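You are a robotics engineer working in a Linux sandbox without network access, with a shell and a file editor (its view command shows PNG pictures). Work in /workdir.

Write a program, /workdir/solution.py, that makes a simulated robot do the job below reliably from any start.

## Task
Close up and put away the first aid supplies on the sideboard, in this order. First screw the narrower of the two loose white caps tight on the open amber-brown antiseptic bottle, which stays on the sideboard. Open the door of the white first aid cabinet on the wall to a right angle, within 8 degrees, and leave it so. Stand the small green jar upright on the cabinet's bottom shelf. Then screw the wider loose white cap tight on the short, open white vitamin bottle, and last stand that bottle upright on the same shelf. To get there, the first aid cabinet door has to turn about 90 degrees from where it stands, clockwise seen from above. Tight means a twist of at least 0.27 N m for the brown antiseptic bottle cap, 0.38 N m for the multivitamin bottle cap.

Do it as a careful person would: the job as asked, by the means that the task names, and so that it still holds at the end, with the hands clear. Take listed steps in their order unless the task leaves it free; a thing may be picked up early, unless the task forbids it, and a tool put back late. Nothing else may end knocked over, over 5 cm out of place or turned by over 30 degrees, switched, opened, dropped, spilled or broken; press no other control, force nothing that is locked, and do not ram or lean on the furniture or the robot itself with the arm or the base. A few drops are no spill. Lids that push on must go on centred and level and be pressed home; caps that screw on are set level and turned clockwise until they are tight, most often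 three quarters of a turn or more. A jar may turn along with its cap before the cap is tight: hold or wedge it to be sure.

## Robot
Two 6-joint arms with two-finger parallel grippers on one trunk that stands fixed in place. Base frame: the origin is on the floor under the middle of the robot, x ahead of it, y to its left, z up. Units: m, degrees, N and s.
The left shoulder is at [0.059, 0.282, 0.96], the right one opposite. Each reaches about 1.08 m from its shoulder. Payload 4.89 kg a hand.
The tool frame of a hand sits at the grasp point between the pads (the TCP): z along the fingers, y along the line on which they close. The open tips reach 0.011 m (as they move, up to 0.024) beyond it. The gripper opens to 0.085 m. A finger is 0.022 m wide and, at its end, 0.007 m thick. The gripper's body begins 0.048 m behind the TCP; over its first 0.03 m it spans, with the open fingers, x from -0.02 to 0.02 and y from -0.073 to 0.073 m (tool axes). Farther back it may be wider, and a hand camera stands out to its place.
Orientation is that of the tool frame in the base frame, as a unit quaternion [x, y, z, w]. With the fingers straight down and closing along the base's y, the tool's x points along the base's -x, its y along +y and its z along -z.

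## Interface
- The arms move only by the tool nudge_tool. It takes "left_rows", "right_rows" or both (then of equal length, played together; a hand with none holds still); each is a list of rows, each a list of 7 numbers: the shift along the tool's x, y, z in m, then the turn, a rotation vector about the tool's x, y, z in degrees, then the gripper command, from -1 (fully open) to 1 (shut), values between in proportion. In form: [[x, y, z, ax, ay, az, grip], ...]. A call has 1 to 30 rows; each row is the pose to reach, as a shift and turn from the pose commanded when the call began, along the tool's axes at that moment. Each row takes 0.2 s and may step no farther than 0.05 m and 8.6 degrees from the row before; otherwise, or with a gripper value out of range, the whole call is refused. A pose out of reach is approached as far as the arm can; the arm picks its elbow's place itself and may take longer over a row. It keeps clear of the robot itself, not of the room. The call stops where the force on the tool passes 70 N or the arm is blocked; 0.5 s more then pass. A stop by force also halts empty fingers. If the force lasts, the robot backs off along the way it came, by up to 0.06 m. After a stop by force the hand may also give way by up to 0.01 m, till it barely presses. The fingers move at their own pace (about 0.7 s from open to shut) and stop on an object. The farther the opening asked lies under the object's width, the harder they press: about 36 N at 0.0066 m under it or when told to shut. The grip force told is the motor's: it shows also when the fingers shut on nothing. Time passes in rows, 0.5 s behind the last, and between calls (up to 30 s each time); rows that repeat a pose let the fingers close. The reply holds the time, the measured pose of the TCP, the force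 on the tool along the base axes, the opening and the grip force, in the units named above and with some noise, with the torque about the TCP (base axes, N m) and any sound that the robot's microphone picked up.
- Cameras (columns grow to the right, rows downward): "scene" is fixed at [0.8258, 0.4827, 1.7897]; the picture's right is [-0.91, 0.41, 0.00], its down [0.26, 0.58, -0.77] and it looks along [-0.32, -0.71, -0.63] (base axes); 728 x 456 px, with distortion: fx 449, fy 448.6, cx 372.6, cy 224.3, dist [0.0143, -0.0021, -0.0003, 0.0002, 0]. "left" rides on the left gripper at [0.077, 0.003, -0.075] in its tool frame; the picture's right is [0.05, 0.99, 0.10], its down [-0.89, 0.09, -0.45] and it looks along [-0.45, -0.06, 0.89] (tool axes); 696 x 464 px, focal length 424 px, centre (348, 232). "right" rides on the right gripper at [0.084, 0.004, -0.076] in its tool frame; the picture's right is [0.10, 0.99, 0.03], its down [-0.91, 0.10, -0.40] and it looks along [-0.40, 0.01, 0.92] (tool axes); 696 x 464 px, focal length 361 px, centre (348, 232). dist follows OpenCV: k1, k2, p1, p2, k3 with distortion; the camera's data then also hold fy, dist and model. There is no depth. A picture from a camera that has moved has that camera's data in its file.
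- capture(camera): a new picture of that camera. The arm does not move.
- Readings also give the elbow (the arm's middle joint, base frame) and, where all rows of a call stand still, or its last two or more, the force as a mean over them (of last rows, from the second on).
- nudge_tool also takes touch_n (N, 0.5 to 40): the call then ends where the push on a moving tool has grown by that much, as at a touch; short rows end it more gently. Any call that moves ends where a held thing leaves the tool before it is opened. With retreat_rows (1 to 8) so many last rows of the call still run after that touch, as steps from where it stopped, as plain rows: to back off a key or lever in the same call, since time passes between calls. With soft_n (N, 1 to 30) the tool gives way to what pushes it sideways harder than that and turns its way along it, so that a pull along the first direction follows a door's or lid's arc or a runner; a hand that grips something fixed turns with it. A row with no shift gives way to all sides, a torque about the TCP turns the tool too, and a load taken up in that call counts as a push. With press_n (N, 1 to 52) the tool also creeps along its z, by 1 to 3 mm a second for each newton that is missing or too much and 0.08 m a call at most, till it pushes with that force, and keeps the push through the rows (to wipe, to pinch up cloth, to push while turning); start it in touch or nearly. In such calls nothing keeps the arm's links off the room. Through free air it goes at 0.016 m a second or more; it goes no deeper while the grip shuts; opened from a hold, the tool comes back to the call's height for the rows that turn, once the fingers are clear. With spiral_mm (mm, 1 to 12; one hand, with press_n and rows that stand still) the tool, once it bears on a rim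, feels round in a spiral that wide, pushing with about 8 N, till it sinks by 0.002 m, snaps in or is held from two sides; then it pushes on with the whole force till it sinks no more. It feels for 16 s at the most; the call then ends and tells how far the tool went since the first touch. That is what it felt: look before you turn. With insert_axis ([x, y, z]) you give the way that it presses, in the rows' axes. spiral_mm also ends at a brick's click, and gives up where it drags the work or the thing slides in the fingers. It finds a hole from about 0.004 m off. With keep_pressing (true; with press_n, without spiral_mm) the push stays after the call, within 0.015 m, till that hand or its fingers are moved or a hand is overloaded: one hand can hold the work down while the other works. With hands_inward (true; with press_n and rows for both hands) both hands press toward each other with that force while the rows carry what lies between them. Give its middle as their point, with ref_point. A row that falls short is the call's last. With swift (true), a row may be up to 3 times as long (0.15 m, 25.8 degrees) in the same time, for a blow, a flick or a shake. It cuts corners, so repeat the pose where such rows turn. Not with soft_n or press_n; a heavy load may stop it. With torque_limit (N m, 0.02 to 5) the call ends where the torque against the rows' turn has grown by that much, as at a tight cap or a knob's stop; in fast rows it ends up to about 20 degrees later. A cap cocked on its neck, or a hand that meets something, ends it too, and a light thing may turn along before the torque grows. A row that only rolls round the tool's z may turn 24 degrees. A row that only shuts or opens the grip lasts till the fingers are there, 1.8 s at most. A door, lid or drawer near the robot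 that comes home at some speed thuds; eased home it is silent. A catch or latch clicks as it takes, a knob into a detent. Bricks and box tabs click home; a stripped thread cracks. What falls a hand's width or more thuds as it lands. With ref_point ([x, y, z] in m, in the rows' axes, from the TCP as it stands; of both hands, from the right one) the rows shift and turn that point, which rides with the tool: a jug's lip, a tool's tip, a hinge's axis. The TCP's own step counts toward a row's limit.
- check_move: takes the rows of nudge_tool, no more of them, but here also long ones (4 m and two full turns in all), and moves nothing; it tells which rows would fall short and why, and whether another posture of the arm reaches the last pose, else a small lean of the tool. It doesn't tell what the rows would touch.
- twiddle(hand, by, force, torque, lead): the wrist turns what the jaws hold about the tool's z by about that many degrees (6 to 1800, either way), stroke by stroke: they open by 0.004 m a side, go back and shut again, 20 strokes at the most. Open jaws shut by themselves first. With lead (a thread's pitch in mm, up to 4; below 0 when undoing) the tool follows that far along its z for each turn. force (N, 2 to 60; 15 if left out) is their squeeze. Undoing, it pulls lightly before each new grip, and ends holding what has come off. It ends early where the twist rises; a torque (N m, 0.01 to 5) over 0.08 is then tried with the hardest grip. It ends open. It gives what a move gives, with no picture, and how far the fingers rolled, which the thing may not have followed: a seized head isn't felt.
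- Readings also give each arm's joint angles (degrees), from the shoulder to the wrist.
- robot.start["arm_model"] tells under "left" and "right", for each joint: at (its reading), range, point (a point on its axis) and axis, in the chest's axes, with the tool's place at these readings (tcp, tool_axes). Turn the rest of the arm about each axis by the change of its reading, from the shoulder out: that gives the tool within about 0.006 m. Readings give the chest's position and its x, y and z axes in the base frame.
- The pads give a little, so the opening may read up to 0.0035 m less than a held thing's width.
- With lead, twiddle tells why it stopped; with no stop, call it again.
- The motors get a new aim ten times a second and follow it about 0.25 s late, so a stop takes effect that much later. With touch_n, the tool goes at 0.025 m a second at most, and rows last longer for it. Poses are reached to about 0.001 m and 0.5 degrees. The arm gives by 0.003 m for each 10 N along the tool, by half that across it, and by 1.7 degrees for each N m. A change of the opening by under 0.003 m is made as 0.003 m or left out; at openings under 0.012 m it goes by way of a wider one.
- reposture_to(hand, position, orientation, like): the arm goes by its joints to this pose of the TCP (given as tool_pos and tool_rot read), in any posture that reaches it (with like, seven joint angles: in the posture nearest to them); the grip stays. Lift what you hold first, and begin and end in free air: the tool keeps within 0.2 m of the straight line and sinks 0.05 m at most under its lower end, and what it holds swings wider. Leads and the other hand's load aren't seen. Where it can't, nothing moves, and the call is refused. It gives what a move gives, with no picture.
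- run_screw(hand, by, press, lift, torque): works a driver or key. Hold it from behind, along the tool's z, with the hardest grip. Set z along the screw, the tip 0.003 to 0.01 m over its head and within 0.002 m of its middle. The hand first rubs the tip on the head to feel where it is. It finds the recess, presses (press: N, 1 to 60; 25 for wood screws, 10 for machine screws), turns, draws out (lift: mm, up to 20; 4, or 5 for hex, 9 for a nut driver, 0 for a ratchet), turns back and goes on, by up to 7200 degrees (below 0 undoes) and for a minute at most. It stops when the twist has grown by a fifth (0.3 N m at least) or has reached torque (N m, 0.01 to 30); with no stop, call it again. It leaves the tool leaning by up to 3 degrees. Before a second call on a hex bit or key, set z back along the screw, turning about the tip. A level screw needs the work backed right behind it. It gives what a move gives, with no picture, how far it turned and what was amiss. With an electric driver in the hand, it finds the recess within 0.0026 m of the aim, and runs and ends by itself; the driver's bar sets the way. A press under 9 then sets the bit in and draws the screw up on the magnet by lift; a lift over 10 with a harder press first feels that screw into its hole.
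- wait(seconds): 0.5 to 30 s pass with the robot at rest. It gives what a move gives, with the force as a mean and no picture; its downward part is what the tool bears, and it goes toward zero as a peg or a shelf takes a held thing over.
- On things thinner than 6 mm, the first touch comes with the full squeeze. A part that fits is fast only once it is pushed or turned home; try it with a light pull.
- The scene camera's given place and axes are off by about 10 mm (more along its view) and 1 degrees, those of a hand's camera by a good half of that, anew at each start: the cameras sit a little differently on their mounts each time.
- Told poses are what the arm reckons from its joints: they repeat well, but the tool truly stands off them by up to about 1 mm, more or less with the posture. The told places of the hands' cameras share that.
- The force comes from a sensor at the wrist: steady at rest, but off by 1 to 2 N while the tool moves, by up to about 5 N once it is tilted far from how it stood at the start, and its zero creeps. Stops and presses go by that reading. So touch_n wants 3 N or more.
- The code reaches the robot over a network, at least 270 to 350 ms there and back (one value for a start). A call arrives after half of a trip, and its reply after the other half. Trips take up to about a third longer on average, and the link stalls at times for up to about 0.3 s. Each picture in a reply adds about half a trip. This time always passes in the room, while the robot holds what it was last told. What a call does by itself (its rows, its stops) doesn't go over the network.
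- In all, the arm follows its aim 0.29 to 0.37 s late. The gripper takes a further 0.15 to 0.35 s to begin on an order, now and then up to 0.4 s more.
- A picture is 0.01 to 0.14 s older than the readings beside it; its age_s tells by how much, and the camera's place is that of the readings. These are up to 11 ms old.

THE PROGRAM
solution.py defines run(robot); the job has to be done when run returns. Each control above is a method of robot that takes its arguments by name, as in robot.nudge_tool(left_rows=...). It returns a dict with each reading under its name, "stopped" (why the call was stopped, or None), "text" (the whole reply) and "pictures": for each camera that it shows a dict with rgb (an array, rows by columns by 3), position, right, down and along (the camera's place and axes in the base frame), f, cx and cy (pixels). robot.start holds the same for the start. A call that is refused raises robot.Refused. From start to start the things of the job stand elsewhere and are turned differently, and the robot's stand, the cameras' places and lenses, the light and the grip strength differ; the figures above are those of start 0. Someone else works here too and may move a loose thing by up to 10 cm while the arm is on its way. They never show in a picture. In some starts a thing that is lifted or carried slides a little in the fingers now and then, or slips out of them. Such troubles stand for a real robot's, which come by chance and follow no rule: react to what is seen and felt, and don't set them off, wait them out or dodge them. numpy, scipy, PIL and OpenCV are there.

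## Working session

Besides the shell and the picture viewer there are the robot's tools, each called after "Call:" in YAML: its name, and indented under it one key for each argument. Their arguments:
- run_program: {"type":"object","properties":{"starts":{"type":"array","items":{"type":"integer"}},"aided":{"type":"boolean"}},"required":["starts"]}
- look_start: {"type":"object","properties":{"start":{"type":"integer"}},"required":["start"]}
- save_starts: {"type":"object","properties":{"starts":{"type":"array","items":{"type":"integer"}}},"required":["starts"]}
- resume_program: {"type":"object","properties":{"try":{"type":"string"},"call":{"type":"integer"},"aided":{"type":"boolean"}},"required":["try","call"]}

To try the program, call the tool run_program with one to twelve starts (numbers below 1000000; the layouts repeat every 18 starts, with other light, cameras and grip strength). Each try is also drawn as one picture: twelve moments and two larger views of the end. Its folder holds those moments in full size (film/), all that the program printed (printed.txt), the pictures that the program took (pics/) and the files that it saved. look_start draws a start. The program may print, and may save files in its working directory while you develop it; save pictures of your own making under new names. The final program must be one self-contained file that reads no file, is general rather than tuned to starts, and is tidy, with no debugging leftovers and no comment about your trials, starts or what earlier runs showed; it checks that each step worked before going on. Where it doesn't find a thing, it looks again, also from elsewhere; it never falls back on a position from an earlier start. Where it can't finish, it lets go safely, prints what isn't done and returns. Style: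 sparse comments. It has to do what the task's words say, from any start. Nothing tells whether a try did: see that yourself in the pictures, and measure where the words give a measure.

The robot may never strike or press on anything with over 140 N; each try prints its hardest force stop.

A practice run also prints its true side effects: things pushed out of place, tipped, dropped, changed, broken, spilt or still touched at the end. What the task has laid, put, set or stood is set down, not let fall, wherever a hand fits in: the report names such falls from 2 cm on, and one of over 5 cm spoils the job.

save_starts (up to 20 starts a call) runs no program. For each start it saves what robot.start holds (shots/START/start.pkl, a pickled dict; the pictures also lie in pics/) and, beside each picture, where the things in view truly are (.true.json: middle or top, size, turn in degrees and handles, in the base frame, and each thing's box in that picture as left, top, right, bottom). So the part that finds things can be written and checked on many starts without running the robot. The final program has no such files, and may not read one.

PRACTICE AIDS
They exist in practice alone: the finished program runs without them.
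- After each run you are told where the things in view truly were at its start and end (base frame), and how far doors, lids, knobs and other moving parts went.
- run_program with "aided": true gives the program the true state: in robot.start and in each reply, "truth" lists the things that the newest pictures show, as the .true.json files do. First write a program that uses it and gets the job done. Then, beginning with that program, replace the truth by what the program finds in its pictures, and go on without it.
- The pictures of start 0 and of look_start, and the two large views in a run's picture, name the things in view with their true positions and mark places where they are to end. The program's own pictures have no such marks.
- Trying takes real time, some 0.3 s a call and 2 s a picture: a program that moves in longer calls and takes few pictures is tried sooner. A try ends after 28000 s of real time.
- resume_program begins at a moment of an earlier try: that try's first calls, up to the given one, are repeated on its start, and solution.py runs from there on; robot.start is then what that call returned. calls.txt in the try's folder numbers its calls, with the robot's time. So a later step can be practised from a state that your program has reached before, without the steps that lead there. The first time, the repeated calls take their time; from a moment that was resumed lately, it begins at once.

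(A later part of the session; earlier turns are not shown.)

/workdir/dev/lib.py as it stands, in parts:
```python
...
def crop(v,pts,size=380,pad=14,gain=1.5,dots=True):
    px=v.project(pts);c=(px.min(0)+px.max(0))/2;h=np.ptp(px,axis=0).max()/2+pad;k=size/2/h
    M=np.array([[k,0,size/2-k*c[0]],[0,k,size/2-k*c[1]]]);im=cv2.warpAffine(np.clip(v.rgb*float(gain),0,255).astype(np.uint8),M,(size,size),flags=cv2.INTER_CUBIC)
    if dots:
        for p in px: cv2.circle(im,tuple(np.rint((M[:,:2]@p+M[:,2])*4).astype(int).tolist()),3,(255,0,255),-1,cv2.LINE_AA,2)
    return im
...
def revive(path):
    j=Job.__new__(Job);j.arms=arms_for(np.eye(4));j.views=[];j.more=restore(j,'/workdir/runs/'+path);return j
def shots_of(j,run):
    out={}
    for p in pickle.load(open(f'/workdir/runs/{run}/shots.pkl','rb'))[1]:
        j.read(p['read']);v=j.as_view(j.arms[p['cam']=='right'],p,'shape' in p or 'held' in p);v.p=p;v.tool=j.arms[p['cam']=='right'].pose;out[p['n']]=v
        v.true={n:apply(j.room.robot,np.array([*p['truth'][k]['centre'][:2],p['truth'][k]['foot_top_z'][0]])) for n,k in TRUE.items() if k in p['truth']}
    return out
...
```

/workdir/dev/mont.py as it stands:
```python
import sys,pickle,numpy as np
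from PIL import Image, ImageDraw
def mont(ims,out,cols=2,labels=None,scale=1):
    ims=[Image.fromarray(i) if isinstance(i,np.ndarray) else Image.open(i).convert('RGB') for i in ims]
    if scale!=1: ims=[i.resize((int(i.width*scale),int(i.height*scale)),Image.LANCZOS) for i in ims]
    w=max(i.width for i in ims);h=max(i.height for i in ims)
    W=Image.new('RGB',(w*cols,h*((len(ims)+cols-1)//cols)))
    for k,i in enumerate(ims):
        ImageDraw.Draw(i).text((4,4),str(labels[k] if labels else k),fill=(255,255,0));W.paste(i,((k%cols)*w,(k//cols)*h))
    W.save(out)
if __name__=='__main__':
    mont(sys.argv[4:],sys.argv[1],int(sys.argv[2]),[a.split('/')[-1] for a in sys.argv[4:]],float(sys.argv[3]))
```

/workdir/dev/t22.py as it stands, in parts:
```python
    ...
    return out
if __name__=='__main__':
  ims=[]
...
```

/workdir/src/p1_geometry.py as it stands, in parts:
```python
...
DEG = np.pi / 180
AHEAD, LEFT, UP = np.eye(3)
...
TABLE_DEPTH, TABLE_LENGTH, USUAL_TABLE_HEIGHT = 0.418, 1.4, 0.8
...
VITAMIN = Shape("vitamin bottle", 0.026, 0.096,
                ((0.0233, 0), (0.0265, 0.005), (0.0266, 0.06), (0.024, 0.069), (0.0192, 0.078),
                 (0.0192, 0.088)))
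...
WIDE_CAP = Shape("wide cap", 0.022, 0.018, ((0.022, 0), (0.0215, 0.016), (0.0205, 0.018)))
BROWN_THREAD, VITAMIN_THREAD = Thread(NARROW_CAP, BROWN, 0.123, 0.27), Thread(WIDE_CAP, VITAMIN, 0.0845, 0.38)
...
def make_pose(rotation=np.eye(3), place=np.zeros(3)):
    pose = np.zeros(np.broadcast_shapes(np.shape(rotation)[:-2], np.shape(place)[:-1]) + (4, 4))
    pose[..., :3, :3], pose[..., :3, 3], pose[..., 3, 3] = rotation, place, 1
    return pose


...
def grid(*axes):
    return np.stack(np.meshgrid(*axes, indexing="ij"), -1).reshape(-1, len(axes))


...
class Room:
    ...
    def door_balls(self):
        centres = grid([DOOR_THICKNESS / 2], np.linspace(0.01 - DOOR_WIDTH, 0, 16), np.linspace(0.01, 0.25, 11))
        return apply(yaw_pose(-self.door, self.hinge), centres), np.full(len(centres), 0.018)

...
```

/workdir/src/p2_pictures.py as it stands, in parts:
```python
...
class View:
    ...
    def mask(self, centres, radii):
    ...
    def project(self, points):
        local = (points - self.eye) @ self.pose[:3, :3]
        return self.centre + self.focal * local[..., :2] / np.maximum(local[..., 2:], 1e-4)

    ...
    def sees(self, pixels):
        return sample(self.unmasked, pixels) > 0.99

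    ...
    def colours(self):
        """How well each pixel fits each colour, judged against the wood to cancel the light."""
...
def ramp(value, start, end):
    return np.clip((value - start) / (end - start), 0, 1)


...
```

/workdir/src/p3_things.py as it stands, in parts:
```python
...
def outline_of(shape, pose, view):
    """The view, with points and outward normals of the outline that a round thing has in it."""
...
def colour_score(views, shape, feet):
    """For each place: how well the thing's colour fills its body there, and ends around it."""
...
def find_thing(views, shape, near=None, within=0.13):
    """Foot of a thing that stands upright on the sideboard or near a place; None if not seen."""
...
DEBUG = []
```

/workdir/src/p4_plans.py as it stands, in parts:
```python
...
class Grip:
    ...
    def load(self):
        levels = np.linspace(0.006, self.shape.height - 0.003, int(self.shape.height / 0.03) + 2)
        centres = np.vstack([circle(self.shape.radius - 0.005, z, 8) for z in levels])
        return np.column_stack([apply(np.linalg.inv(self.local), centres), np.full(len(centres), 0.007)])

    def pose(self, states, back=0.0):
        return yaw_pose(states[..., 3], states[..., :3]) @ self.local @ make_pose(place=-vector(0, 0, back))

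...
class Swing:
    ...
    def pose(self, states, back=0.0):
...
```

Call:
run_program:
  starts: [0,2,6,7,9,11]
  aided: true

```text
start 0: the program ran to its end; ended at 772 s after 221 calls; force stops 0; side effects: none; picture: runs/025_start0/film.png
truly, at the start (base frame, m): brown antiseptic bottle middle [0.723, -0.474, 0.866], turned -115.0 degrees; first aid cabinet door middle [0.687, -0.572, 1.35], turned to 0.0 degrees (shut 0.0, open 105.0); green balm jar middle [0.66, -0.35, 0.825], turned 37.0 degrees; multivitamin bottle middle [0.433, -0.542, 0.848], turned -169.0 degrees
truly, at the end (base frame, m): brown antiseptic bottle middle [0.724, -0.474, 0.866], turned -116.0 degrees; first aid cabinet door middle [0.653, -0.313, 1.35], turned to 93.2 degrees (shut 0.0, open 105.0); green balm jar middle [0.725, -0.592, 1.157], turned -19.0 degrees; bottom first aid cabinet shelf top [0.745, -0.617, 1.132], turned -128.0 degrees; multivitamin bottle middle [0.675, -0.668, 1.18], turned -156.0 degrees
truly, parts that move: first aid cabinet door turns from 0 (shut) to 105 (open) degrees: 0 at the start, 0 to 93.2 on the way, 93.2 at the end; surface cleaner bottle trigger turns from 0 (shut) to 20 (open) degrees: -0 at the start, -0 to -0 on the way, -0 at the end; right sideboard door turns from 0 (shut) to 108 (open) degrees: 0 at the start, 0 to 0 on the way, 0 at the end
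DONE 9 cpu 109

start 2: the program ran to its end; ended at 615 s after 185 calls; force stops 0; side effects: none; picture: runs/025_start2/film.png
truly, at the start (base frame, m): brown antiseptic bottle middle [0.819, 0.036, 0.862], turned -31.0 degrees; first aid cabinet door middle [0.881, -0.125, 1.345], turned to 0.0 degrees (shut 0.0, open 105.0); green balm jar middle [0.727, 0.06, 0.821], turned 96.0 degrees; multivitamin bottle middle [0.642, -0.261, 0.844], turned -15.0 degrees
truly, at the end (base frame, m): brown antiseptic bottle middle [0.82, 0.035, 0.862], turned -30.0 degrees; first aid cabinet door middle [0.713, 0.07, 1.345], turned to 91.7 degrees (shut 0.0, open 105.0); green balm jar middle [0.917, -0.217, 1.153], turned 96.0 degrees; bottom first aid cabinet shelf top [0.954, -0.132, 1.128], turned -96.0 degrees; multivitamin bottle middle [0.93, -0.129, 1.176], turned 25.0 degrees
truly, parts that move: first aid cabinet door turns from 0 (shut) to 105 (open) degrees: 0 at the start, 0 to 91.7 on the way, 91.7 at the end; kitchen scale tare button slides from 0 (shut) to 2 (open) mm: -0 at the start, -0 to -0 on the way, -0 at the end; surface cleaner bottle trigger turns from 0 (shut) to 20 (open) degrees: -0 at the start, -0 to -0 on the way, -0 at the end; right sideboard door turns from 0 (shut) to 108 (open) degrees: 0 at the start, 0 to 0 on the way, 0 at the end
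# 141 nudge_tool {'the right tool went since the first touch': '[-0.0007, -0.0001, -0.0001]'}
DONE 9 cpu 82

start 6: the program ran to its end; ended at 925 s after 257 calls; force stops 0; side effects: none; picture: runs/025_start6/film.png
truly, at the start (base frame, m): brown antiseptic bottle middle [0.718, 0.515, 0.873], turned -124.0 degrees; first aid cabinet door middle [0.661, 0.541, 1.357], turned to 0.0 degrees (shut 0.0, open 105.0); green balm jar middle [0.482, 0.54, 0.832], turned 129.0 degrees; multivitamin bottle middle [0.5, 0.364, 0.855], turned 74.0 degrees
truly, at the end (base frame, m): brown antiseptic bottle middle [0.719, 0.515, 0.873], turned -125.0 degrees; first aid cabinet door middle [0.405, 0.556, 1.357], turned to 91.0 degrees (shut 0.0, open 105.0); green balm jar middle [0.744, 0.505, 1.164], turned 59.0 degrees; bottom first aid cabinet shelf top [0.717, 0.588, 1.139], turned -50.0 degrees; multivitamin bottle middle [0.686, 0.573, 1.187], turned 91.0 degrees
truly, parts that move: first aid cabinet door turns from 0 (shut) to 105 (open) degrees: 0 at the start, 0 to 91 on the way, 91 at the end; kitchen scale tare button slides from 0 (shut) to 2 (open) mm: -0 at the start, -0 to -0 on the way, -0 at the end; surface cleaner bottle trigger turns from 0 (shut) to 20 (open) degrees: -0 at the start, -0 to -0 on the way, -0 at the end; top sideboard drawer slides from 0 (shut) to 308 (open) mm: 0 at the start, 0 to 0 on the way, 0 at the end; right sideboard door turns from 0 (shut) to 108 (open) degrees: 0 at the start, 0 to 0 on the way, 0 at the end
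DONE 9 cpu 125

start 7: the program ran to its end; ended at 1210 s after 308 calls; force stops 0; side effects: none; picture: runs/025_start7/film.png
truly, at the start (base frame, m): brown antiseptic bottle middle [0.59, -0.678, 0.867], turned 39.0 degrees; first aid cabinet door middle [0.536, -0.703, 1.35], turned to 0.0 degrees (shut 0.0, open 105.0); green balm jar middle [0.546, -0.511, 0.826], turned 40.0 degrees; multivitamin bottle middle [0.241, -0.655, 0.849], turned 117.0 degrees
truly, at the end (base frame, m): brown antiseptic bottle middle [0.591, -0.679, 0.867], turned 35.0 degrees; first aid cabinet door middle [0.545, -0.446, 1.35], turned to 91.0 degrees (shut 0.0, open 105.0); green balm jar middle [0.557, -0.745, 1.158], turned -6.0 degrees; bottom first aid cabinet shelf top [0.585, -0.757, 1.133], turned -139.0 degrees; multivitamin bottle middle [0.504, -0.798, 1.181], turned 33.0 degrees
truly, parts that move: first aid cabinet door turns from 0 (shut) to 105 (open) degrees: 0 at the start, 0 to 91 on the way, 91 at the end; kitchen scale tare button slides from 0 (shut) to 2 (open) mm: -0 at the start, -0 to -0 on the way, -0 at the end; surface cleaner bottle trigger turns from 0 (shut) to 20 (open) degrees: -0 at the start, -0 to -0 on the way, -0 at the end; right sideboard door turns from 0 (shut) to 108 (open) degrees: 0 at the start, 0 to 0 on the way, 0 at the end
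TROUBLE # 152 the vitamin bottle is not to be seen
TROUBLE # 189 the vitamin bottle is not where it should be
DONE 9 cpu 232

start 9: the program ran to its end; ended at 646 s after 188 calls; force stops 0; side effects: none; picture: runs/025_start9/film.png
truly, at the start (base frame, m): brown antiseptic bottle middle [0.759, -0.104, 0.864], turned 61.0 degrees; first aid cabinet door middle [0.804, -0.131, 1.348], turned to 0.0 degrees (shut 0.0, open 105.0); green balm jar middle [0.642, 0.058, 0.823], turned 66.0 degrees; multivitamin bottle middle [0.733, -0.275, 0.846], turned 176.0 degrees
truly, at the end (base frame, m): brown antiseptic bottle middle [0.76, -0.105, 0.864], turned 61.0 degrees; first aid cabinet door middle [0.633, 0.062, 1.348], turned to 91.4 degrees (shut 0.0, open 105.0); green balm jar middle [0.847, -0.126, 1.155], turned 66.0 degrees; bottom first aid cabinet shelf top [0.877, -0.137, 1.13], turned -95.0 degrees; multivitamin bottle middle [0.845, -0.216, 1.178], turned 178.0 degrees
truly, parts that move: first aid cabinet door turns from 0 (shut) to 105 (open) degrees: 0 at the start, 0 to 91.4 on the way, 91.4 at the end; kitchen scale tare button slides from 0 (shut) to 2 (open) mm: -0 at the start, -0 to -0 on the way, -0 at the end; surface cleaner bottle trigger turns from 0 (shut) to 20 (open) degrees: -0 at the start, -0 to -0 on the way, -0 at the end; right sideboard door turns from 0 (shut) to 108 (open) degrees: 0 at the start, 0 to 0 on the way, 0 at the end
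DONE 9 cpu 93

start 11: the program ran to its end; ended at 866 s after 235 calls; force stops 0; side effects: balm jar tipped; picture: runs/025_start11/film.png
truly, at the start (base frame, m): brown antiseptic bottle middle [0.805, 0.063, 0.859], turned -22.0 degrees; first aid cabinet door middle [0.815, -0.075, 1.343], turned to 0.0 degrees (shut 0.0, open 105.0); green balm jar middle [0.68, 0.047, 0.818], turned 82.0 degrees; multivitamin bottle middle [0.71, -0.073, 0.841], turned -47.0 degrees
truly, at the end (base frame, m): brown antiseptic bottle middle [0.806, 0.064, 0.859], turned -27.0 degrees; first aid cabinet door middle [0.639, 0.115, 1.343], turned to 92.1 degrees (shut 0.0, open 105.0); green balm jar middle [0.656, 0.097, 0.814], turned 12.0 degrees; bottom first aid cabinet shelf top [0.888, -0.079, 1.125], turned -94.0 degrees; multivitamin bottle middle [0.71, -0.073, 0.841], turned -47.0 degrees; balm jar lid middle [0.652, 0.119, 0.812], turned 12.0 degrees; teaspoon middle [0.59, 0.264, 0.8], turned -88.0 degrees; tumbler middle [0.74, 0.213, 0.839], turned -66.0 degrees; brown antiseptic bottle cap middle [0.806, 0.064, 0.92], turned 85.0 degrees; multivitamin bottle cap middle [0.66, -0.159, 0.802], turned 35.0 degrees; tumbler middle [0.727, 0.364, 0.839], turned -107.0 degrees; surface cleaner bottle middle [0.917, 0.068, 0.906], turned -72.0 degrees; surface cleaner bottle trigger middle [0.908, 0.097, 0.973], turned to -0.0 degrees (shut 0.0, open 20.0); water bottle middle [0.925, 0.205, 0.9], turned -37.0 degrees; medicine bottle middle [0.904, -0.093, 0.861], turned -153.0 degrees; lid middle [0.904, -0.093, 0.923], turned -153.0 degrees
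truly, parts that move: first aid cabinet door turns from 0 (shut) to 105 (open) degrees: 0 at the start, 0 to 92.1 on the way, 92.1 at the end; kitchen scale tare button slides from 0 (shut) to 2 (open) mm: -0 at the start, -0 to -0 on the way, -0 at the end; surface cleaner bottle trigger turns from 0 (shut) to 20 (open) degrees: -0 at the start, -0 to -0 on the way, -0 at the end; top sideboard drawer slides from 0 (shut) to 308 (open) mm: 0 at the start, 0 to 0 on the way, 0 at the end; right sideboard door turns from 0 (shut) to 108 (open) degrees: 0 at the start, 0 to 0 on the way, 0 at the end
# 109 nudge_tool {'stopped': 'stopped in row 10 (right hand): the held thing left the tool'}
TROUBLE # 113 stopped in row 10 (right hand): the held thing left the tool; the commanded pose is now the measured one
TROUBLE # 146 the green jar is not where it should be
TROUBLE # 178 the green jar is not where it should be
TROUBLE # 207 the green jar is not to be seen
TROUBLE # 235 the green jar is not where it should be
<run_path>.Trouble: the green jar is not where it should be

FAILED 6 cpu 132
```

```bash
cd /workdir && cat runs/025_start11/log.txt | cut -c1-190 | sed -n '14,50p'; python3 - <<'E'
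import pickle,numpy as np
R=pickle.load(open('/workdir/runs/025_start11/rec.pkl','rb'))
for n in range(100,116):
    if n in R:
        k,a,o=R[n];rows=a.get('right_rows',[]);print(n,k,len(rows),{q:v for q,v in a.items() if 'rows' not in q},o['clock'],o['right_tool_pos'],o['right_width'],o['right_finger_force'],o['right_force'])
E
```

```text
spiral [ 3.9 1.9 -0.2]
sight #54 narrow cap agr 0.86 wood 0.04 off [3.6 1.5 0. ] err [ 1.1 -1. -1.4] 1
tight 449 0.1188 0.64
held # 77 [ 2.7 -0.9 0.9] 1 0.0449
held # 80 [ 1.9 -0.6 1. ] 1 0.0449
lower [0.3 0.5 0.5]
kept k1 call 83 t 266
kept k2 call 83 t 266
plan r(-1, 1) p21+ y0>0 [-0.09 0.21] d0.24
kept k3 call 83 t 266
swing left (1, 1) False [[0.0, 0.0], [91.0, 56.0]]
angle 92.4 [-0.75 -0.04 0.5 ]
kept k4 call 98 t 347
shelf [-0.5 0.2 0.44] [(np.float64(-0.112), np.float64(-0.034))]
kept k5 call 100 t 352
plan r(-1, 1) p21+ y0>6 [-0.09 0.24] d0.22
sight #105 green jar agr 0.74 wood 0.00 off [-0.3 0.5 0. ] err [-1. 0.3 -1.4] 0
held # 108 [ 0.8 -0.8 1.7] 0 0.0424
# 109 nudge_tool {'stopped': 'stopped in row 10 (right hand): the held thing left the tool'}
held # 110 [-41. 72.8 -79.2] 96 0.03
TROUBLE # 113 stopped in row 10 (right hand): the held thing left the tool; the commanded pose is now the measured one
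kept t113 call 113 t 396
angle 92.8 [-0.75 -0.03 0.49]
things [('gree', [-308, 406, 0], np.float64(8.5)), ('anti', [-158, 386, 0], np.float64(1.4)), ('vita', [-245, 243, 0], np.float64(1.4)), ('wide', [-289, 154, 0], np.float64(1.5))]
plan r(-1, 1) p21+ y0>6 [-0.09 0.24] d0.27
sight #146 green jar agr 0.38 wood 0.13 off [-9.6 -3.3 0. ] err [-8. -6.7 7.6] 96
TROUBLE # 146 the green jar is not where it should be
kept t146 call 146 t 523
angle 92.6 [-0.75 -0.04 0.5 ]
things [('gree', [-308, 407, 0], np.float64(8.3)), ('anti', [-158, 386, 0], np.float64(1.4)), ('vita', [-245, 243, 0], np.float64(1.5)), ('wide', [-290, 154, 0], np.float64(1.5))]
plan r(-1, 1) p21+ y0>6 [-0.09 0.24] d0.27
sight #178 green jar agr 0.39 wood 0.12 off [-8.6 -3.7 0. ] err [-6.9 -6.6 7.6] 96
TROUBLE # 178 the green jar is not where it should be
kept t178 call 178 t 649
angle 92.6 [-0.76 -0.04 0.5 ]
things [('anti', [-158, 386, 0], np.float64(1.5)), ('vita', [-245, 243, 0], np.float64(1.5)), ('wide', [-290, 154, 0], np.float64(1.5))]
TROUBLE # 207 the green jar is not to be seen
101 nudge_tool 30 {} 370.4 [0.254, 0.1945, 1.1797] 0.0571 0.1 [0.5, -0.6, 1.6]
102 reposture_to 0 {'hand': 'right', 'position': [0.2842060373987344, 0.27063599353614076, 1.202538164583289], 'like': [41.48733433040028, 19.652170617868077, 0.0, 87.98312354661373, 57.855640586051905, -13.850894236214257, 7.862798958136205], 'orientation': [0.15535385362911497, 0.6313261647983243, 0.540534437620039, -0.5339615862123519]} 372.1 [0.2844, 0.2712, 1.202] 0.0571 0.1 [0.7, 1.3, 1.8]
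103 nudge_tool 16 {} 376.3 [0.4985, 0.2726, 0.9637] 0.0571 0.0 [0.1, 3.1, 0.4]
104 nudge_tool 15 {} 380.4 [0.6068, 0.0504, 0.847] 0.0571 0.1 [-0.5, 4.3, -0.9]
106 nudge_tool 12 {} 384.3 [0.6727, 0.0473, 0.8206] 0.0571 0.1 [-0.2, 3.8, -1.2]
107 nudge_tool 1 {} 386.1 [0.6727, 0.0474, 0.8208] 0.0424 32.5 [-0.4, 3.5, -0.8]
109 nudge_tool 10 {} 389.7 [0.6894, 0.0231, 0.8949] 0.03 0.1 [-0.4, 4.5, -1.0]
111 wait 0 {'seconds': 0.5} 391.7 [0.6894, 0.0231, 0.8949] 0.03 0.0 [-0.5, 4.3, -1.3]
112 nudge_tool 1 {} 393.4 [0.6894, 0.0231, 0.8949] 0.0571 0.2 [-0.5, 4.4, -1.4]
113 nudge_tool 8 {} 396.0 [0.624, 0.0261, 0.9203] 0.0571 0.1 [0.0, 3.5, -1.1]
114 nudge_tool 8 {} 398.6 [0.6238, 0.0259, 0.992] 0.0571 0.1 [-0.6, 3.7, -1.5]
115 nudge_tool 29 {} 405.9 [0.192, 0.2124, 1.2] 0.0139 0.0 [1.1, 1.6, 1.5]
```

```bash
cd /workdir && cat runs/025_start7/log.txt | cut -c1-220 | grep -v held | sed -n '14,40p'
```

```text
tight 449 0.1191 0.65
kept k1 call 89 t 307
plan r(-1, 1) p24+ y0>0 [-0.12 0.3 ] d0.21
sight #96 antiseptic bottle agr 0.82 wood 0.01 off [-1.7 -3. 0. ] err [-0.1 -0.5 -0.6] 0
lower [ 0.6 -0.1 0.2]
sight #105 antiseptic bottle agr 0.78 wood 0.04 off [ 0.3 -0.1 0. ] err [-0.7 -1.1 -0.6] 0
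kept k2 call 105 t 355
plan r(-1, 1) p21+ y50>6 [-0.09 0.29] d0.20
kept k3 call 105 t 355
swing right (1, 1) False [[0.0, 0.0], [29.0, 14.0]]
angle 27.8 [-0.82 -0.09 0.47]
swing right (1, 1) True [[28.0, -42.0], [91.0, 14.0]]
angle 91.4 [-0.57 0.18 0.49]
kept k4 call 130 t 499
shelf [-0.49 0.18 0.44] [(np.float64(-0.114), np.float64(-0.036))]
kept k5 call 132 t 502
plan r(-1, 1) p21+ y50>0 [-0.09 0.23] d0.24
sight #137 green jar agr 0.83 wood 0.00 off [-0.5 -0.6 0. ] err [ 0. -0.6 -0.6] 0
lower [-0.3 0.2 -1.1]
sight #152 green jar agr 0.78 wood 0.00 off [-1.6 -0.3 0. ] err [-1. -1. 0.5] 0
kept k6 call 152 t 570
TROUBLE # 152 the vitamin bottle is not to be seen
kept t152 call 152 t 570
angle 91.4 [-0.46 0.25 0.47]
things [('anti', [-122, 304, 0], np.float64(1.2)), ('vita', [-56, 527, 0], np.float64(565.8)), ('wide', [-303, 152, 0], np.float64(0.8)), ('gree', [-95, 235, 333], np.float64(1.1))]
plan S:r(1, 1) p36- y30>-20 [-0.33 0.34] d0.33 | l(-1, 1) p15+ y-30>-30 [-0.33 0.34] d0.00 | r(1, 1) p80- y-20>0 [-0.33 0.34] d0.19 | r(1, 1) p90- y20>-80 [-0.33 0.34] d0.00
sight #189 vitamin bottle agr 0.33 wood 0.00 off [ 2.6 -0.2 0. ] err [317.6 469.9 -0.6] 0
```

```bash
cd /workdir && grep -E "held|lower" runs/025_start9/log.txt | cut -c1-100; grep things runs/025_start7/log.txt | cut -c1-250; cd dev; cat lib.py | head -60; python3 t25.py 025 | cut -c1-200
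```

```text
held # 30 [-0.7 -1.2 0.2] 0 0.0477
held # 32 [-0.4 -1.2 0.4] 0 0.0477
lower [ 0.9 -0.3 0.9]
held # 41 [2.1 0.3 0.5] 0 0.0303
held # 45 [ 1.4 -0. 0.8] 1 0.0303
held # 75 [-0.5 -0.9 0.1] 0 0.0477
held # 77 [ 0. -1.3 -0.3] 0 0.0477
lower [ 0.7 -0.8 0.9]
held # 103 [-2.6 0.2 0.9] 0 0.0414
held # 109 [-3.2 0.8 0.9] 1 0.0414
lower [-0.3 -0.7 0. ]
held # 126 [ 1.7 -0.3 0.1] 0 0.0459
held # 128 [ 2.2 -0.2 -0.1] 1 0.0459
lower [-0.6 -0.5 0.5]
held # 137 [ 1.2 -0.1 -0. ] 0 0.0433
held # 140 [ 0.7 -0.1 1.6] 0 0.0433
held # 174 [-0.6 0.9 0.1] 0 0.0466
held # 180 [-1.3 0.1 0.8] 0 0.0466
lower [-0.5 0.3 0.6]
things [('gree', [-278, 381, 0], np.float64(0.8)), ('anti', [-123, 304, 0], np.float64(1.1)), ('narr', [-186, 151, 0], np.float64(1.0)), ('wide', [-303, 152, 0], np.float64(0.8))]
things [('anti', [-122, 304, 0], np.float64(1.2)), ('vita', [-56, 527, 0], np.float64(565.8)), ('wide', [-303, 152, 0], np.float64(0.8)), ('gree', [-95, 235, 333], np.float64(1.1))]
things [('anti', [-121, 304, 0], np.float64(1.8)), ('vita', [-370, 57, 0], np.float64(0.8)), ('wide', [-303, 152, 0], np.float64(0.8)), ('gree', [-95, 235, 333], np.float64(1.1))]
import sys,pickle,json,time,glob,os
sys.path.insert(0,'/workdir/dev')
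from mont import mont
for _f in sorted(glob.glob('/workdir/src/p*.py')): exec(compile(open(_f).read(),_f,'exec'))
np.set_printoptions(precision=4,suppress=True,linewidth=200)
def start(s): return pickle.load(open(f'/workdir/shots/{s}/start.pkl','rb'))
HINGE=np.array([-.147,.429,.322])
def true_frame(s):
    "pose of robot base in room frame"
    T={t['name']:t for t in json.load(open(f'/workdir/shots/{s%18}/pics/000_scene.true.json'))['things']}
    d=T['first aid cabinet door'];v=np.array(d['handles'][0])-d['pivot'];yaw=np.arctan2(v[1],v[0])+94.65*DEG
    W=yaw_pose(yaw,[*d['pivot'][:2],T['green balm jar']['foot_top_z'][0]])@make_pose(place=-HINGE*[1,1,0])
    return np.linalg.inv(W),T
def arms_for(F):
    A=[Arm('left',[.06,.42,.96]),Arm('right',[.06,-.42,.96])]
    for a in A: a.base=F@a.base_on_robot
    return A
NAMES={'brown antiseptic bottle':BROWN,'multivitamin bottle':VITAMIN,'green balm jar':JAR,'brown antiseptic bottle cap':NARROW_CAP,'multivitamin bottle cap':WIDE_CAP}
def survey_file(s): return f'/workdir/runs/{"012" if s==6 or s>8 else "010"}_start{s}/shots.pkl'
class Stub:
    def __init__(s,st): s.start=st
def load(f,cls=None):
    st,shots=pickle.load(open(f,'rb'))[:2];d=(cls or Driver)(Stub(st));d.move_frame(find_sideboard(d.views));d.truth={}
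    for p in shots:
        d.read(p['read']);d.views.append(d.as_view(d.arms[p['cam']=='right'],p));d.truth.update(p['truth'])
    d.shots=shots
    return d
def exact_frame(d):
    T=d.truth;x=T['first aid cabinet door'];v=np.array(x['handles'][0])-x['pivot'];yaw=np.arctan2(v[1],v[0])+(94.65+x['now'])*DEG
    return np.linalg.inv(yaw_pose(yaw,[*x['pivot'][:2],T['brown antiseptic bottle']['foot_top_z'][0]])@make_pose(place=-HINGE*[1,1,0]))
def survey(s,cls=None):
    d=load(survey_file(s),cls);m,R=pickle.load(open(f'/tmp/cal{s}.pkl','rb'));d.mounts=m;d.move_frame(d.room.robot@np.linalg.inv(R));d.views=d.views[2:]
    d.woods=wood_tones(d.views);[d.place(v) for v in d.views]
    d.true={NAMES[n]:apply(R,np.array(t['centre']))*[1,1,0] for n,t in d.truth.items() if n in NAMES}
    return d
def crop(v,pts,size=380,pad=14,gain=1.5,dots=True):
    px=v.project(pts);c=(px.min(0)+px.max(0))/2;h=np.ptp(px,axis=0).max()/2+pad;k=size/2/h
    M=np.array([[k,0,size/2-k*c[0]],[0,k,size/2-k*c[1]]]);im=cv2.warpAffine(np.clip(v.rgb*float(gain),0,255).astype(np.uint8),M,(size,size),flags=cv2.INTER_CUBIC)
    if dots:
        for p in px: cv2.circle(im,tuple(np.rint((M[:,:2]@p+M[:,2])*4).astype(int).tolist()),3,(255,0,255),-1,cv2.LINE_AA,2)
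    return im
def feet(s): F=pickle.load(open(f'/tmp/feet{s}.pkl','rb'));return {sh:F[sh.name] for sh in NAMES.values()}
def scene(s):
    F,T=true_frame(s);A=arms_for(F);things,f=pickle.load(open(f'/workdir/dev/maps/map{s}.pkl','rb'))
    f=np.unpackbits(f)[:np.prod(FIELD_CELLS)].reshape(FIELD_CELLS).astype(bool);f[:,:58]=0;f[:45,:160,4:]=0
    room=Room(F,HINGE,0.,distance_field(f),{sh:things[sh.name] for sh in NAMES.values()},(((.05,-.115,0),(.13,-.035,.12)),))
    for a,b in (A,A[::-1]): a.rest=resting_joints(a,b,Room(F))
    return A,room
def gs(g): 
    z=g.local[:3,2];return f"{g.arm.name[0]}{g.posture} p{round(np.arcsin(-z[2])/DEG)}{'+' if g.local[1,1]<0 else '-'}"
def ms(m): return 'NONE' if m is None else f"{gs(m.grip)} y{round(m.start[3]/DEG)}>{round(m.goal[3]/DEG)} {m.goal[:2].round(2)} d{np.linalg.norm((m.goal-m.start)[:2]):.2f} n{len(m.path)} z{max([p[2] for p in m.path]+[0]):.2f}"
exec(open('/workdir/dev/h.py').read().replace('def ms(','def ms2(').replace('def ps(','def ps2('))
def revive(path):
    j=Job.__new__(Job);j.arms=arms_for(np.eye(4));j.views=[];j.more=restore(j,'/workdir/runs/'+path);return j
def shots_of(j,run):
    out={}
    for p in pickle.load(open(f'/workdir/runs/{run}/shots.pkl','rb'))[1]:
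        j.read(p['read']);v=j.as_view(j.arms[p['cam']=='right'],p,'shape' in p or 'held' in p);v.p=p;v.tool=j.arms[p['cam']=='right'].pose;out[p['n']]=v
        v.true={n:apply(j.room.robot,np.array([*p['truth'][k]['centre'][:2],p['truth'][k]['foot_top_z'][0]])) for n,k in TRUE.items() if k in p['truth']}
    return out
antiseptic bottle0.132 true 6 0.67 0.85 0.86 25_0#22 | 0.67 0.88 0.84 25_2#20 | 0.64 0.91 0.82 25_11#22 | 0.67 0.93 0.91 25_6#22
antiseptic bottle0.132 false 0 
antiseptic bottle0.136 true 4 0.59 0.69 0.91 25_11#141 | 0.62 0.67 0.88 25_11#173 | 0.65 0.72 0.94 25_7#186 | 0.67 0.73 0.90 25_7#221
antiseptic bottle0.136 false 0 
green jar0.054 true 8 0.00 0.00 0.00 25_11#141 | 0.00 0.00 0.00 25_11#173 | 0.74 0.96 0.46 25_0#22 | 0.74 0.97 0.46 25_6#22
green jar0.054 false 0 
narrow cap0.016 true 6 0.92 0.97 0.86 25_11#22 | 0.93 0.97 0.92 25_0#22 | 0.94 0.96 0.89 25_6#22 | 0.94 0.97 0.89 25_2#20
narrow cap0.016 false 10 0.51 0.94 0.43 25_7#221 | 0.44 0.97 0.72 25_0#22 | 0.43 0.97 0.68 25_2#20 | 0.41 0.97 0.71 25_7#23
vitamin bottle0.096 true 10 0.00 0.00 0.00 25_7#23 | 0.00 0.00 0.00 25_7#186 | 0.84 0.60 0.77 25_7#221 | 0.86 0.62 0.75 25_0#22
vitamin bottle0.096 false 10 0.46 0.80 0.48 25_7#186 | 0.42 0.85 0.45 25_7#221 | 0.40 0.87 0.39 25_0#22 | 0.39 0.78 0.46 25_11#141
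wide cap0.018 true 10 0.81 0.96 0.84 25_11#141 | 0.86 0.96 0.84 25_11#22 | 0.90 0.96 0.86 25_0#22 | 0.91 0.96 0.85 25_11#173
wide cap0.018 false 10 0.42 0.95 0.59 25_11#22 | 0.41 0.97 0.53 25_9#21 | 0.45 0.85 0.54 25_7#186 | 0.44 0.87 0.50 25_7#23
```

```bash
cd /workdir/dev && cat > t26.py <<'E'
from lib import *
run='025_start7';j=revive(run+'/k0.pkl');V=shots_of(j,run);t=[v for n,v in V.items() if n<=23 and v.pose[2,2]<-.4]
T=t[-1].true[VITAMIN.name];print(T)
DEBUG.clear();find_thing(t,VITAMIN)
for d in DEBUG: print(np.round(d[:3],2),d[3])
print(colour_score(t,VITAMIN,T[None]),[round(float(colour_score([v],VITAMIN,T[None])[0][0]),2) for v in t])
ims=[crop(v,outline_of(VITAMIN,make_pose(place=T),v)[1],300,gain=1,dots=False) for v in t if v.sees(v.project(T+.05*UP))]
cv2.imwrite('/workdir/view/a.png',np.hstack(ims)[...,::-1])
E
python3 t26.py; sed -n 1,75p ../src/p2_pictures.py
```

```text
[-0.3711  0.0567  0.0006]
[0.32 0.66 0.69] [-0.2676  0.5368  0.    ]
[0.21 0.77 0.51] [0.0022 0.3999 0.    ]
[0.37 0.84 0.38] [-0.0559  0.5253  0.    ]
[0.28 0.62 0.57] [-0.2597  0.5233  0.    ]
[0.19 0.65 0.6 ] [-0.009   0.3782  0.    ]
[0.15 0.63 0.56] [-0.2293  0.5327  0.    ]
(array([0.4943]), array([0.6618])) [0.0, 0.12, 0.0, 0.0, 0.49, 0.42, 0.0, 0.29]


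# ---------------------------------------------------------------- pictures

class View:
    """A picture together with the pose of its camera in the room."""

    def __init__(self, camera, picture, robot_balls):
        self.camera, self.rgb, self.robot_balls = camera, np.asarray(picture["rgb"], np.uint8), robot_balls
        self.focal, self.centre = picture["f"], np.array([picture["cx"], picture["cy"]]) - 0.5
        axes = np.column_stack([picture[k] for k in ("right", "down", "along")])
        self.told = make_pose(Rotation.from_matrix(axes).as_matrix(), picture["position"])
        self.pose = self.wood = self.unmasked = None

    def place(self, robot, mount, wood):
        """Set the camera's pose and its tones of the wood, and mask what the robot may hide."""
        self.pose, self.wood = robot @ self.told @ mount, wood
        self.unmasked = np.ones(self.rgb.shape[:2], np.float32)
        return self.mask(apply(robot, self.robot_balls[0]), self.robot_balls[1])

    def mask(self, centres, radii):
        turn = np.linspace(0, 2 * np.pi, 16)[:, None]
        for centre, radius in zip(centres, radii + 0.001):
            way = centre - self.eye
            if way @ self.pose[:3, 2] > 0.01 and np.linalg.norm(way) > 1.1 * radius:
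                across = unit(np.cross(way, self.pose[:3, 0]))
                wide = radius / np.sqrt(1 - radius ** 2 / (way @ way))
                rim = centre + wide * (np.cos(turn) * across + np.sin(turn) * unit(np.cross(way, across)))
                cv2.fillPoly(self.unmasked, [np.clip(self.project(rim), -9999, 9999).astype(np.int32)], 0)
        return self

    @property
    def eye(self):
        return self.pose[:3, 3]

    def project(self, points):
        local = (points - self.eye) @ self.pose[:3, :3]
        return self.centre + self.focal * local[..., :2] / np.maximum(local[..., 2:], 1e-4)

    def rays(self, pixels, pose=None):
        flat = (pixels - self.centre) / self.focal
        return unit(vector(flat[..., 0], flat[..., 1], 1)) @ (self.pose if pose is None else pose)[:3, :3].T

    def sees(self, pixels):
        return sample(self.unmasked, pixels) > 0.99

    @cached_property
    def tones(self):
        """Logarithms of brightness, of red over green and of blue over green."""
        r, g, b = cv2.split(np.log(cv2.GaussianBlur(self.rgb.astype(np.float32), (0, 0), 0.8) + 4))
        return cv2.merge([(r + g + b) / 3, r - g, b - g])

    @cached_property
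    def colours(self):
        """How well each pixel fits each colour, judged against the wood to cancel the light."""
        light, red, blue = cv2.split(cv2.GaussianBlur(self.tones, (0, 0), 0.8) - self.wood)
        pale, warm = 1.7 * blue - 3.8 * red, red - blue
        green = ramp(-red - blue, 0.45, 0.8) * ramp(-red, 0.3, 0.45)
        return {"wood": ramp(pale, 0.38, 0.24) * ramp(warm, 0.25, 0.18) * ramp(light, 0.55, 0.4), "green": green,
                "white": ramp(pale, 0.45, 0.75) * ramp(light, -0.3, 0.4) * (1 - green),
                "amber": ramp(warm, 0.25, 0.42) * ramp(red, 0, 0.1)}

    @cached_property
    def features(self):
        light = self.tones[..., 0] - cv2.GaussianBlur(self.tones[..., 0], (0, 0), 12)
        finder = cv2.SIFT_create(2500, contrastThreshold=0.012, enable_precise_upscale=True)
        points, looks = finder.detectAndCompute((128 + 127 * np.tanh(2.5 * light)).astype(np.uint8),
                                                self.unmasked.astype(np.uint8))
        if looks is None:
            return np.zeros((2, 2)), np.zeros((2, 128))
        return np.array([p.pt for p in points]), np.sqrt(looks / looks.sum(1, keepdims=True))


def sample(image, pixels):
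    """Interpolated values of an image at any array of (column, row); zero outside."""
```

View /workdir/view/a.png

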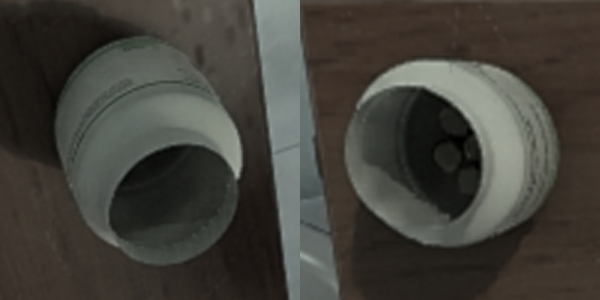

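```bash
cd /workdir/dev && cat > t27.py <<'E'
from lib import *
from multiprocessing import Pool
def tours_of(run):
    j=revive(run+'/k0.pkl');V=shots_of(j,run);vs=[v for v in V.values() if 'shape' not in v.p and 'held' not in v.p and v.pose[2,2]<-.4];tours=[[vs[0]]]
    for v in vs[1:]:
        if v.camera=='left' and tours[-1][-1].camera=='right': tours.append([])
        tours[-1].append(v)
    for t in tours[:3]:
        if len(t)<5: continue
        room=replace(j.room,door=t[-1].p['truth']['first aid cabinet door']['now']*DEG);[v.mask(*room.door_balls()) for v in t];yield t
def one(run):
    out=[]
    for t in tours_of(run):
        T=t[-1].true;sh=VITAMIN
        if T[WIDE_CAP.name][2]>.05: sh=VITAMIN_THREAD.closed
        if T[sh.name][2]>.01: continue
        r=[]
        for lo,hi in((-.3,.4),(-.7,0),(-1.2,-.5)):
            for v in t:
                light,red,blue=cv2.split(cv2.GaussianBlur(v.tones,(0,0),.8)-v.wood);v.colours['white']=ramp(1.7*blue-3.8*red,.45,.75)*ramp(light,lo,hi)*(1-v.colours['green'])
            feet=grid(np.arange(-TABLE_DEPTH,-sh.radius+.004,.006),np.arange(0,.85,.006),[0]);f,e=colour_score(t,sh,feet);s=f**2*e*(f>.35);k=0
            while k<30 and s.max()>.02:
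                p=feet[s.argmax()]
                if np.linalg.norm(p-T[sh.name])<.01: break
                s[np.linalg.norm(feet-p,axis=1)<.016]=0;k+=1
            r.append(k)
        out.append((run,*r))
    return out
if __name__=='__main__':
    runs=[r for r in sorted(os.listdir('/workdir/runs')) if r[:3] in sys.argv[1:]]
    X=sum(Pool(2).map(one,runs),[]);print(len(X),[x for x in X if max(x[1:])>1])
E
python3 t27.py 019 024 025
```

```text
42 [('019_start0', 2, 1, 0), ('019_start1', 2, 0, 0), ('019_start4', 2, 1, 0), ('019_start5', 2, 0, 0), ('019_start7', 3, 2, 2), ('019_start8', 2, 2, 4), ('024_start6', 2, 0, 0), ('025_start6', 2, 0, 0), ('025_start7', 4, 2, 3), ('025_start7', 13, 6, 5), ('025_start7', 2, 1, 1)]
```

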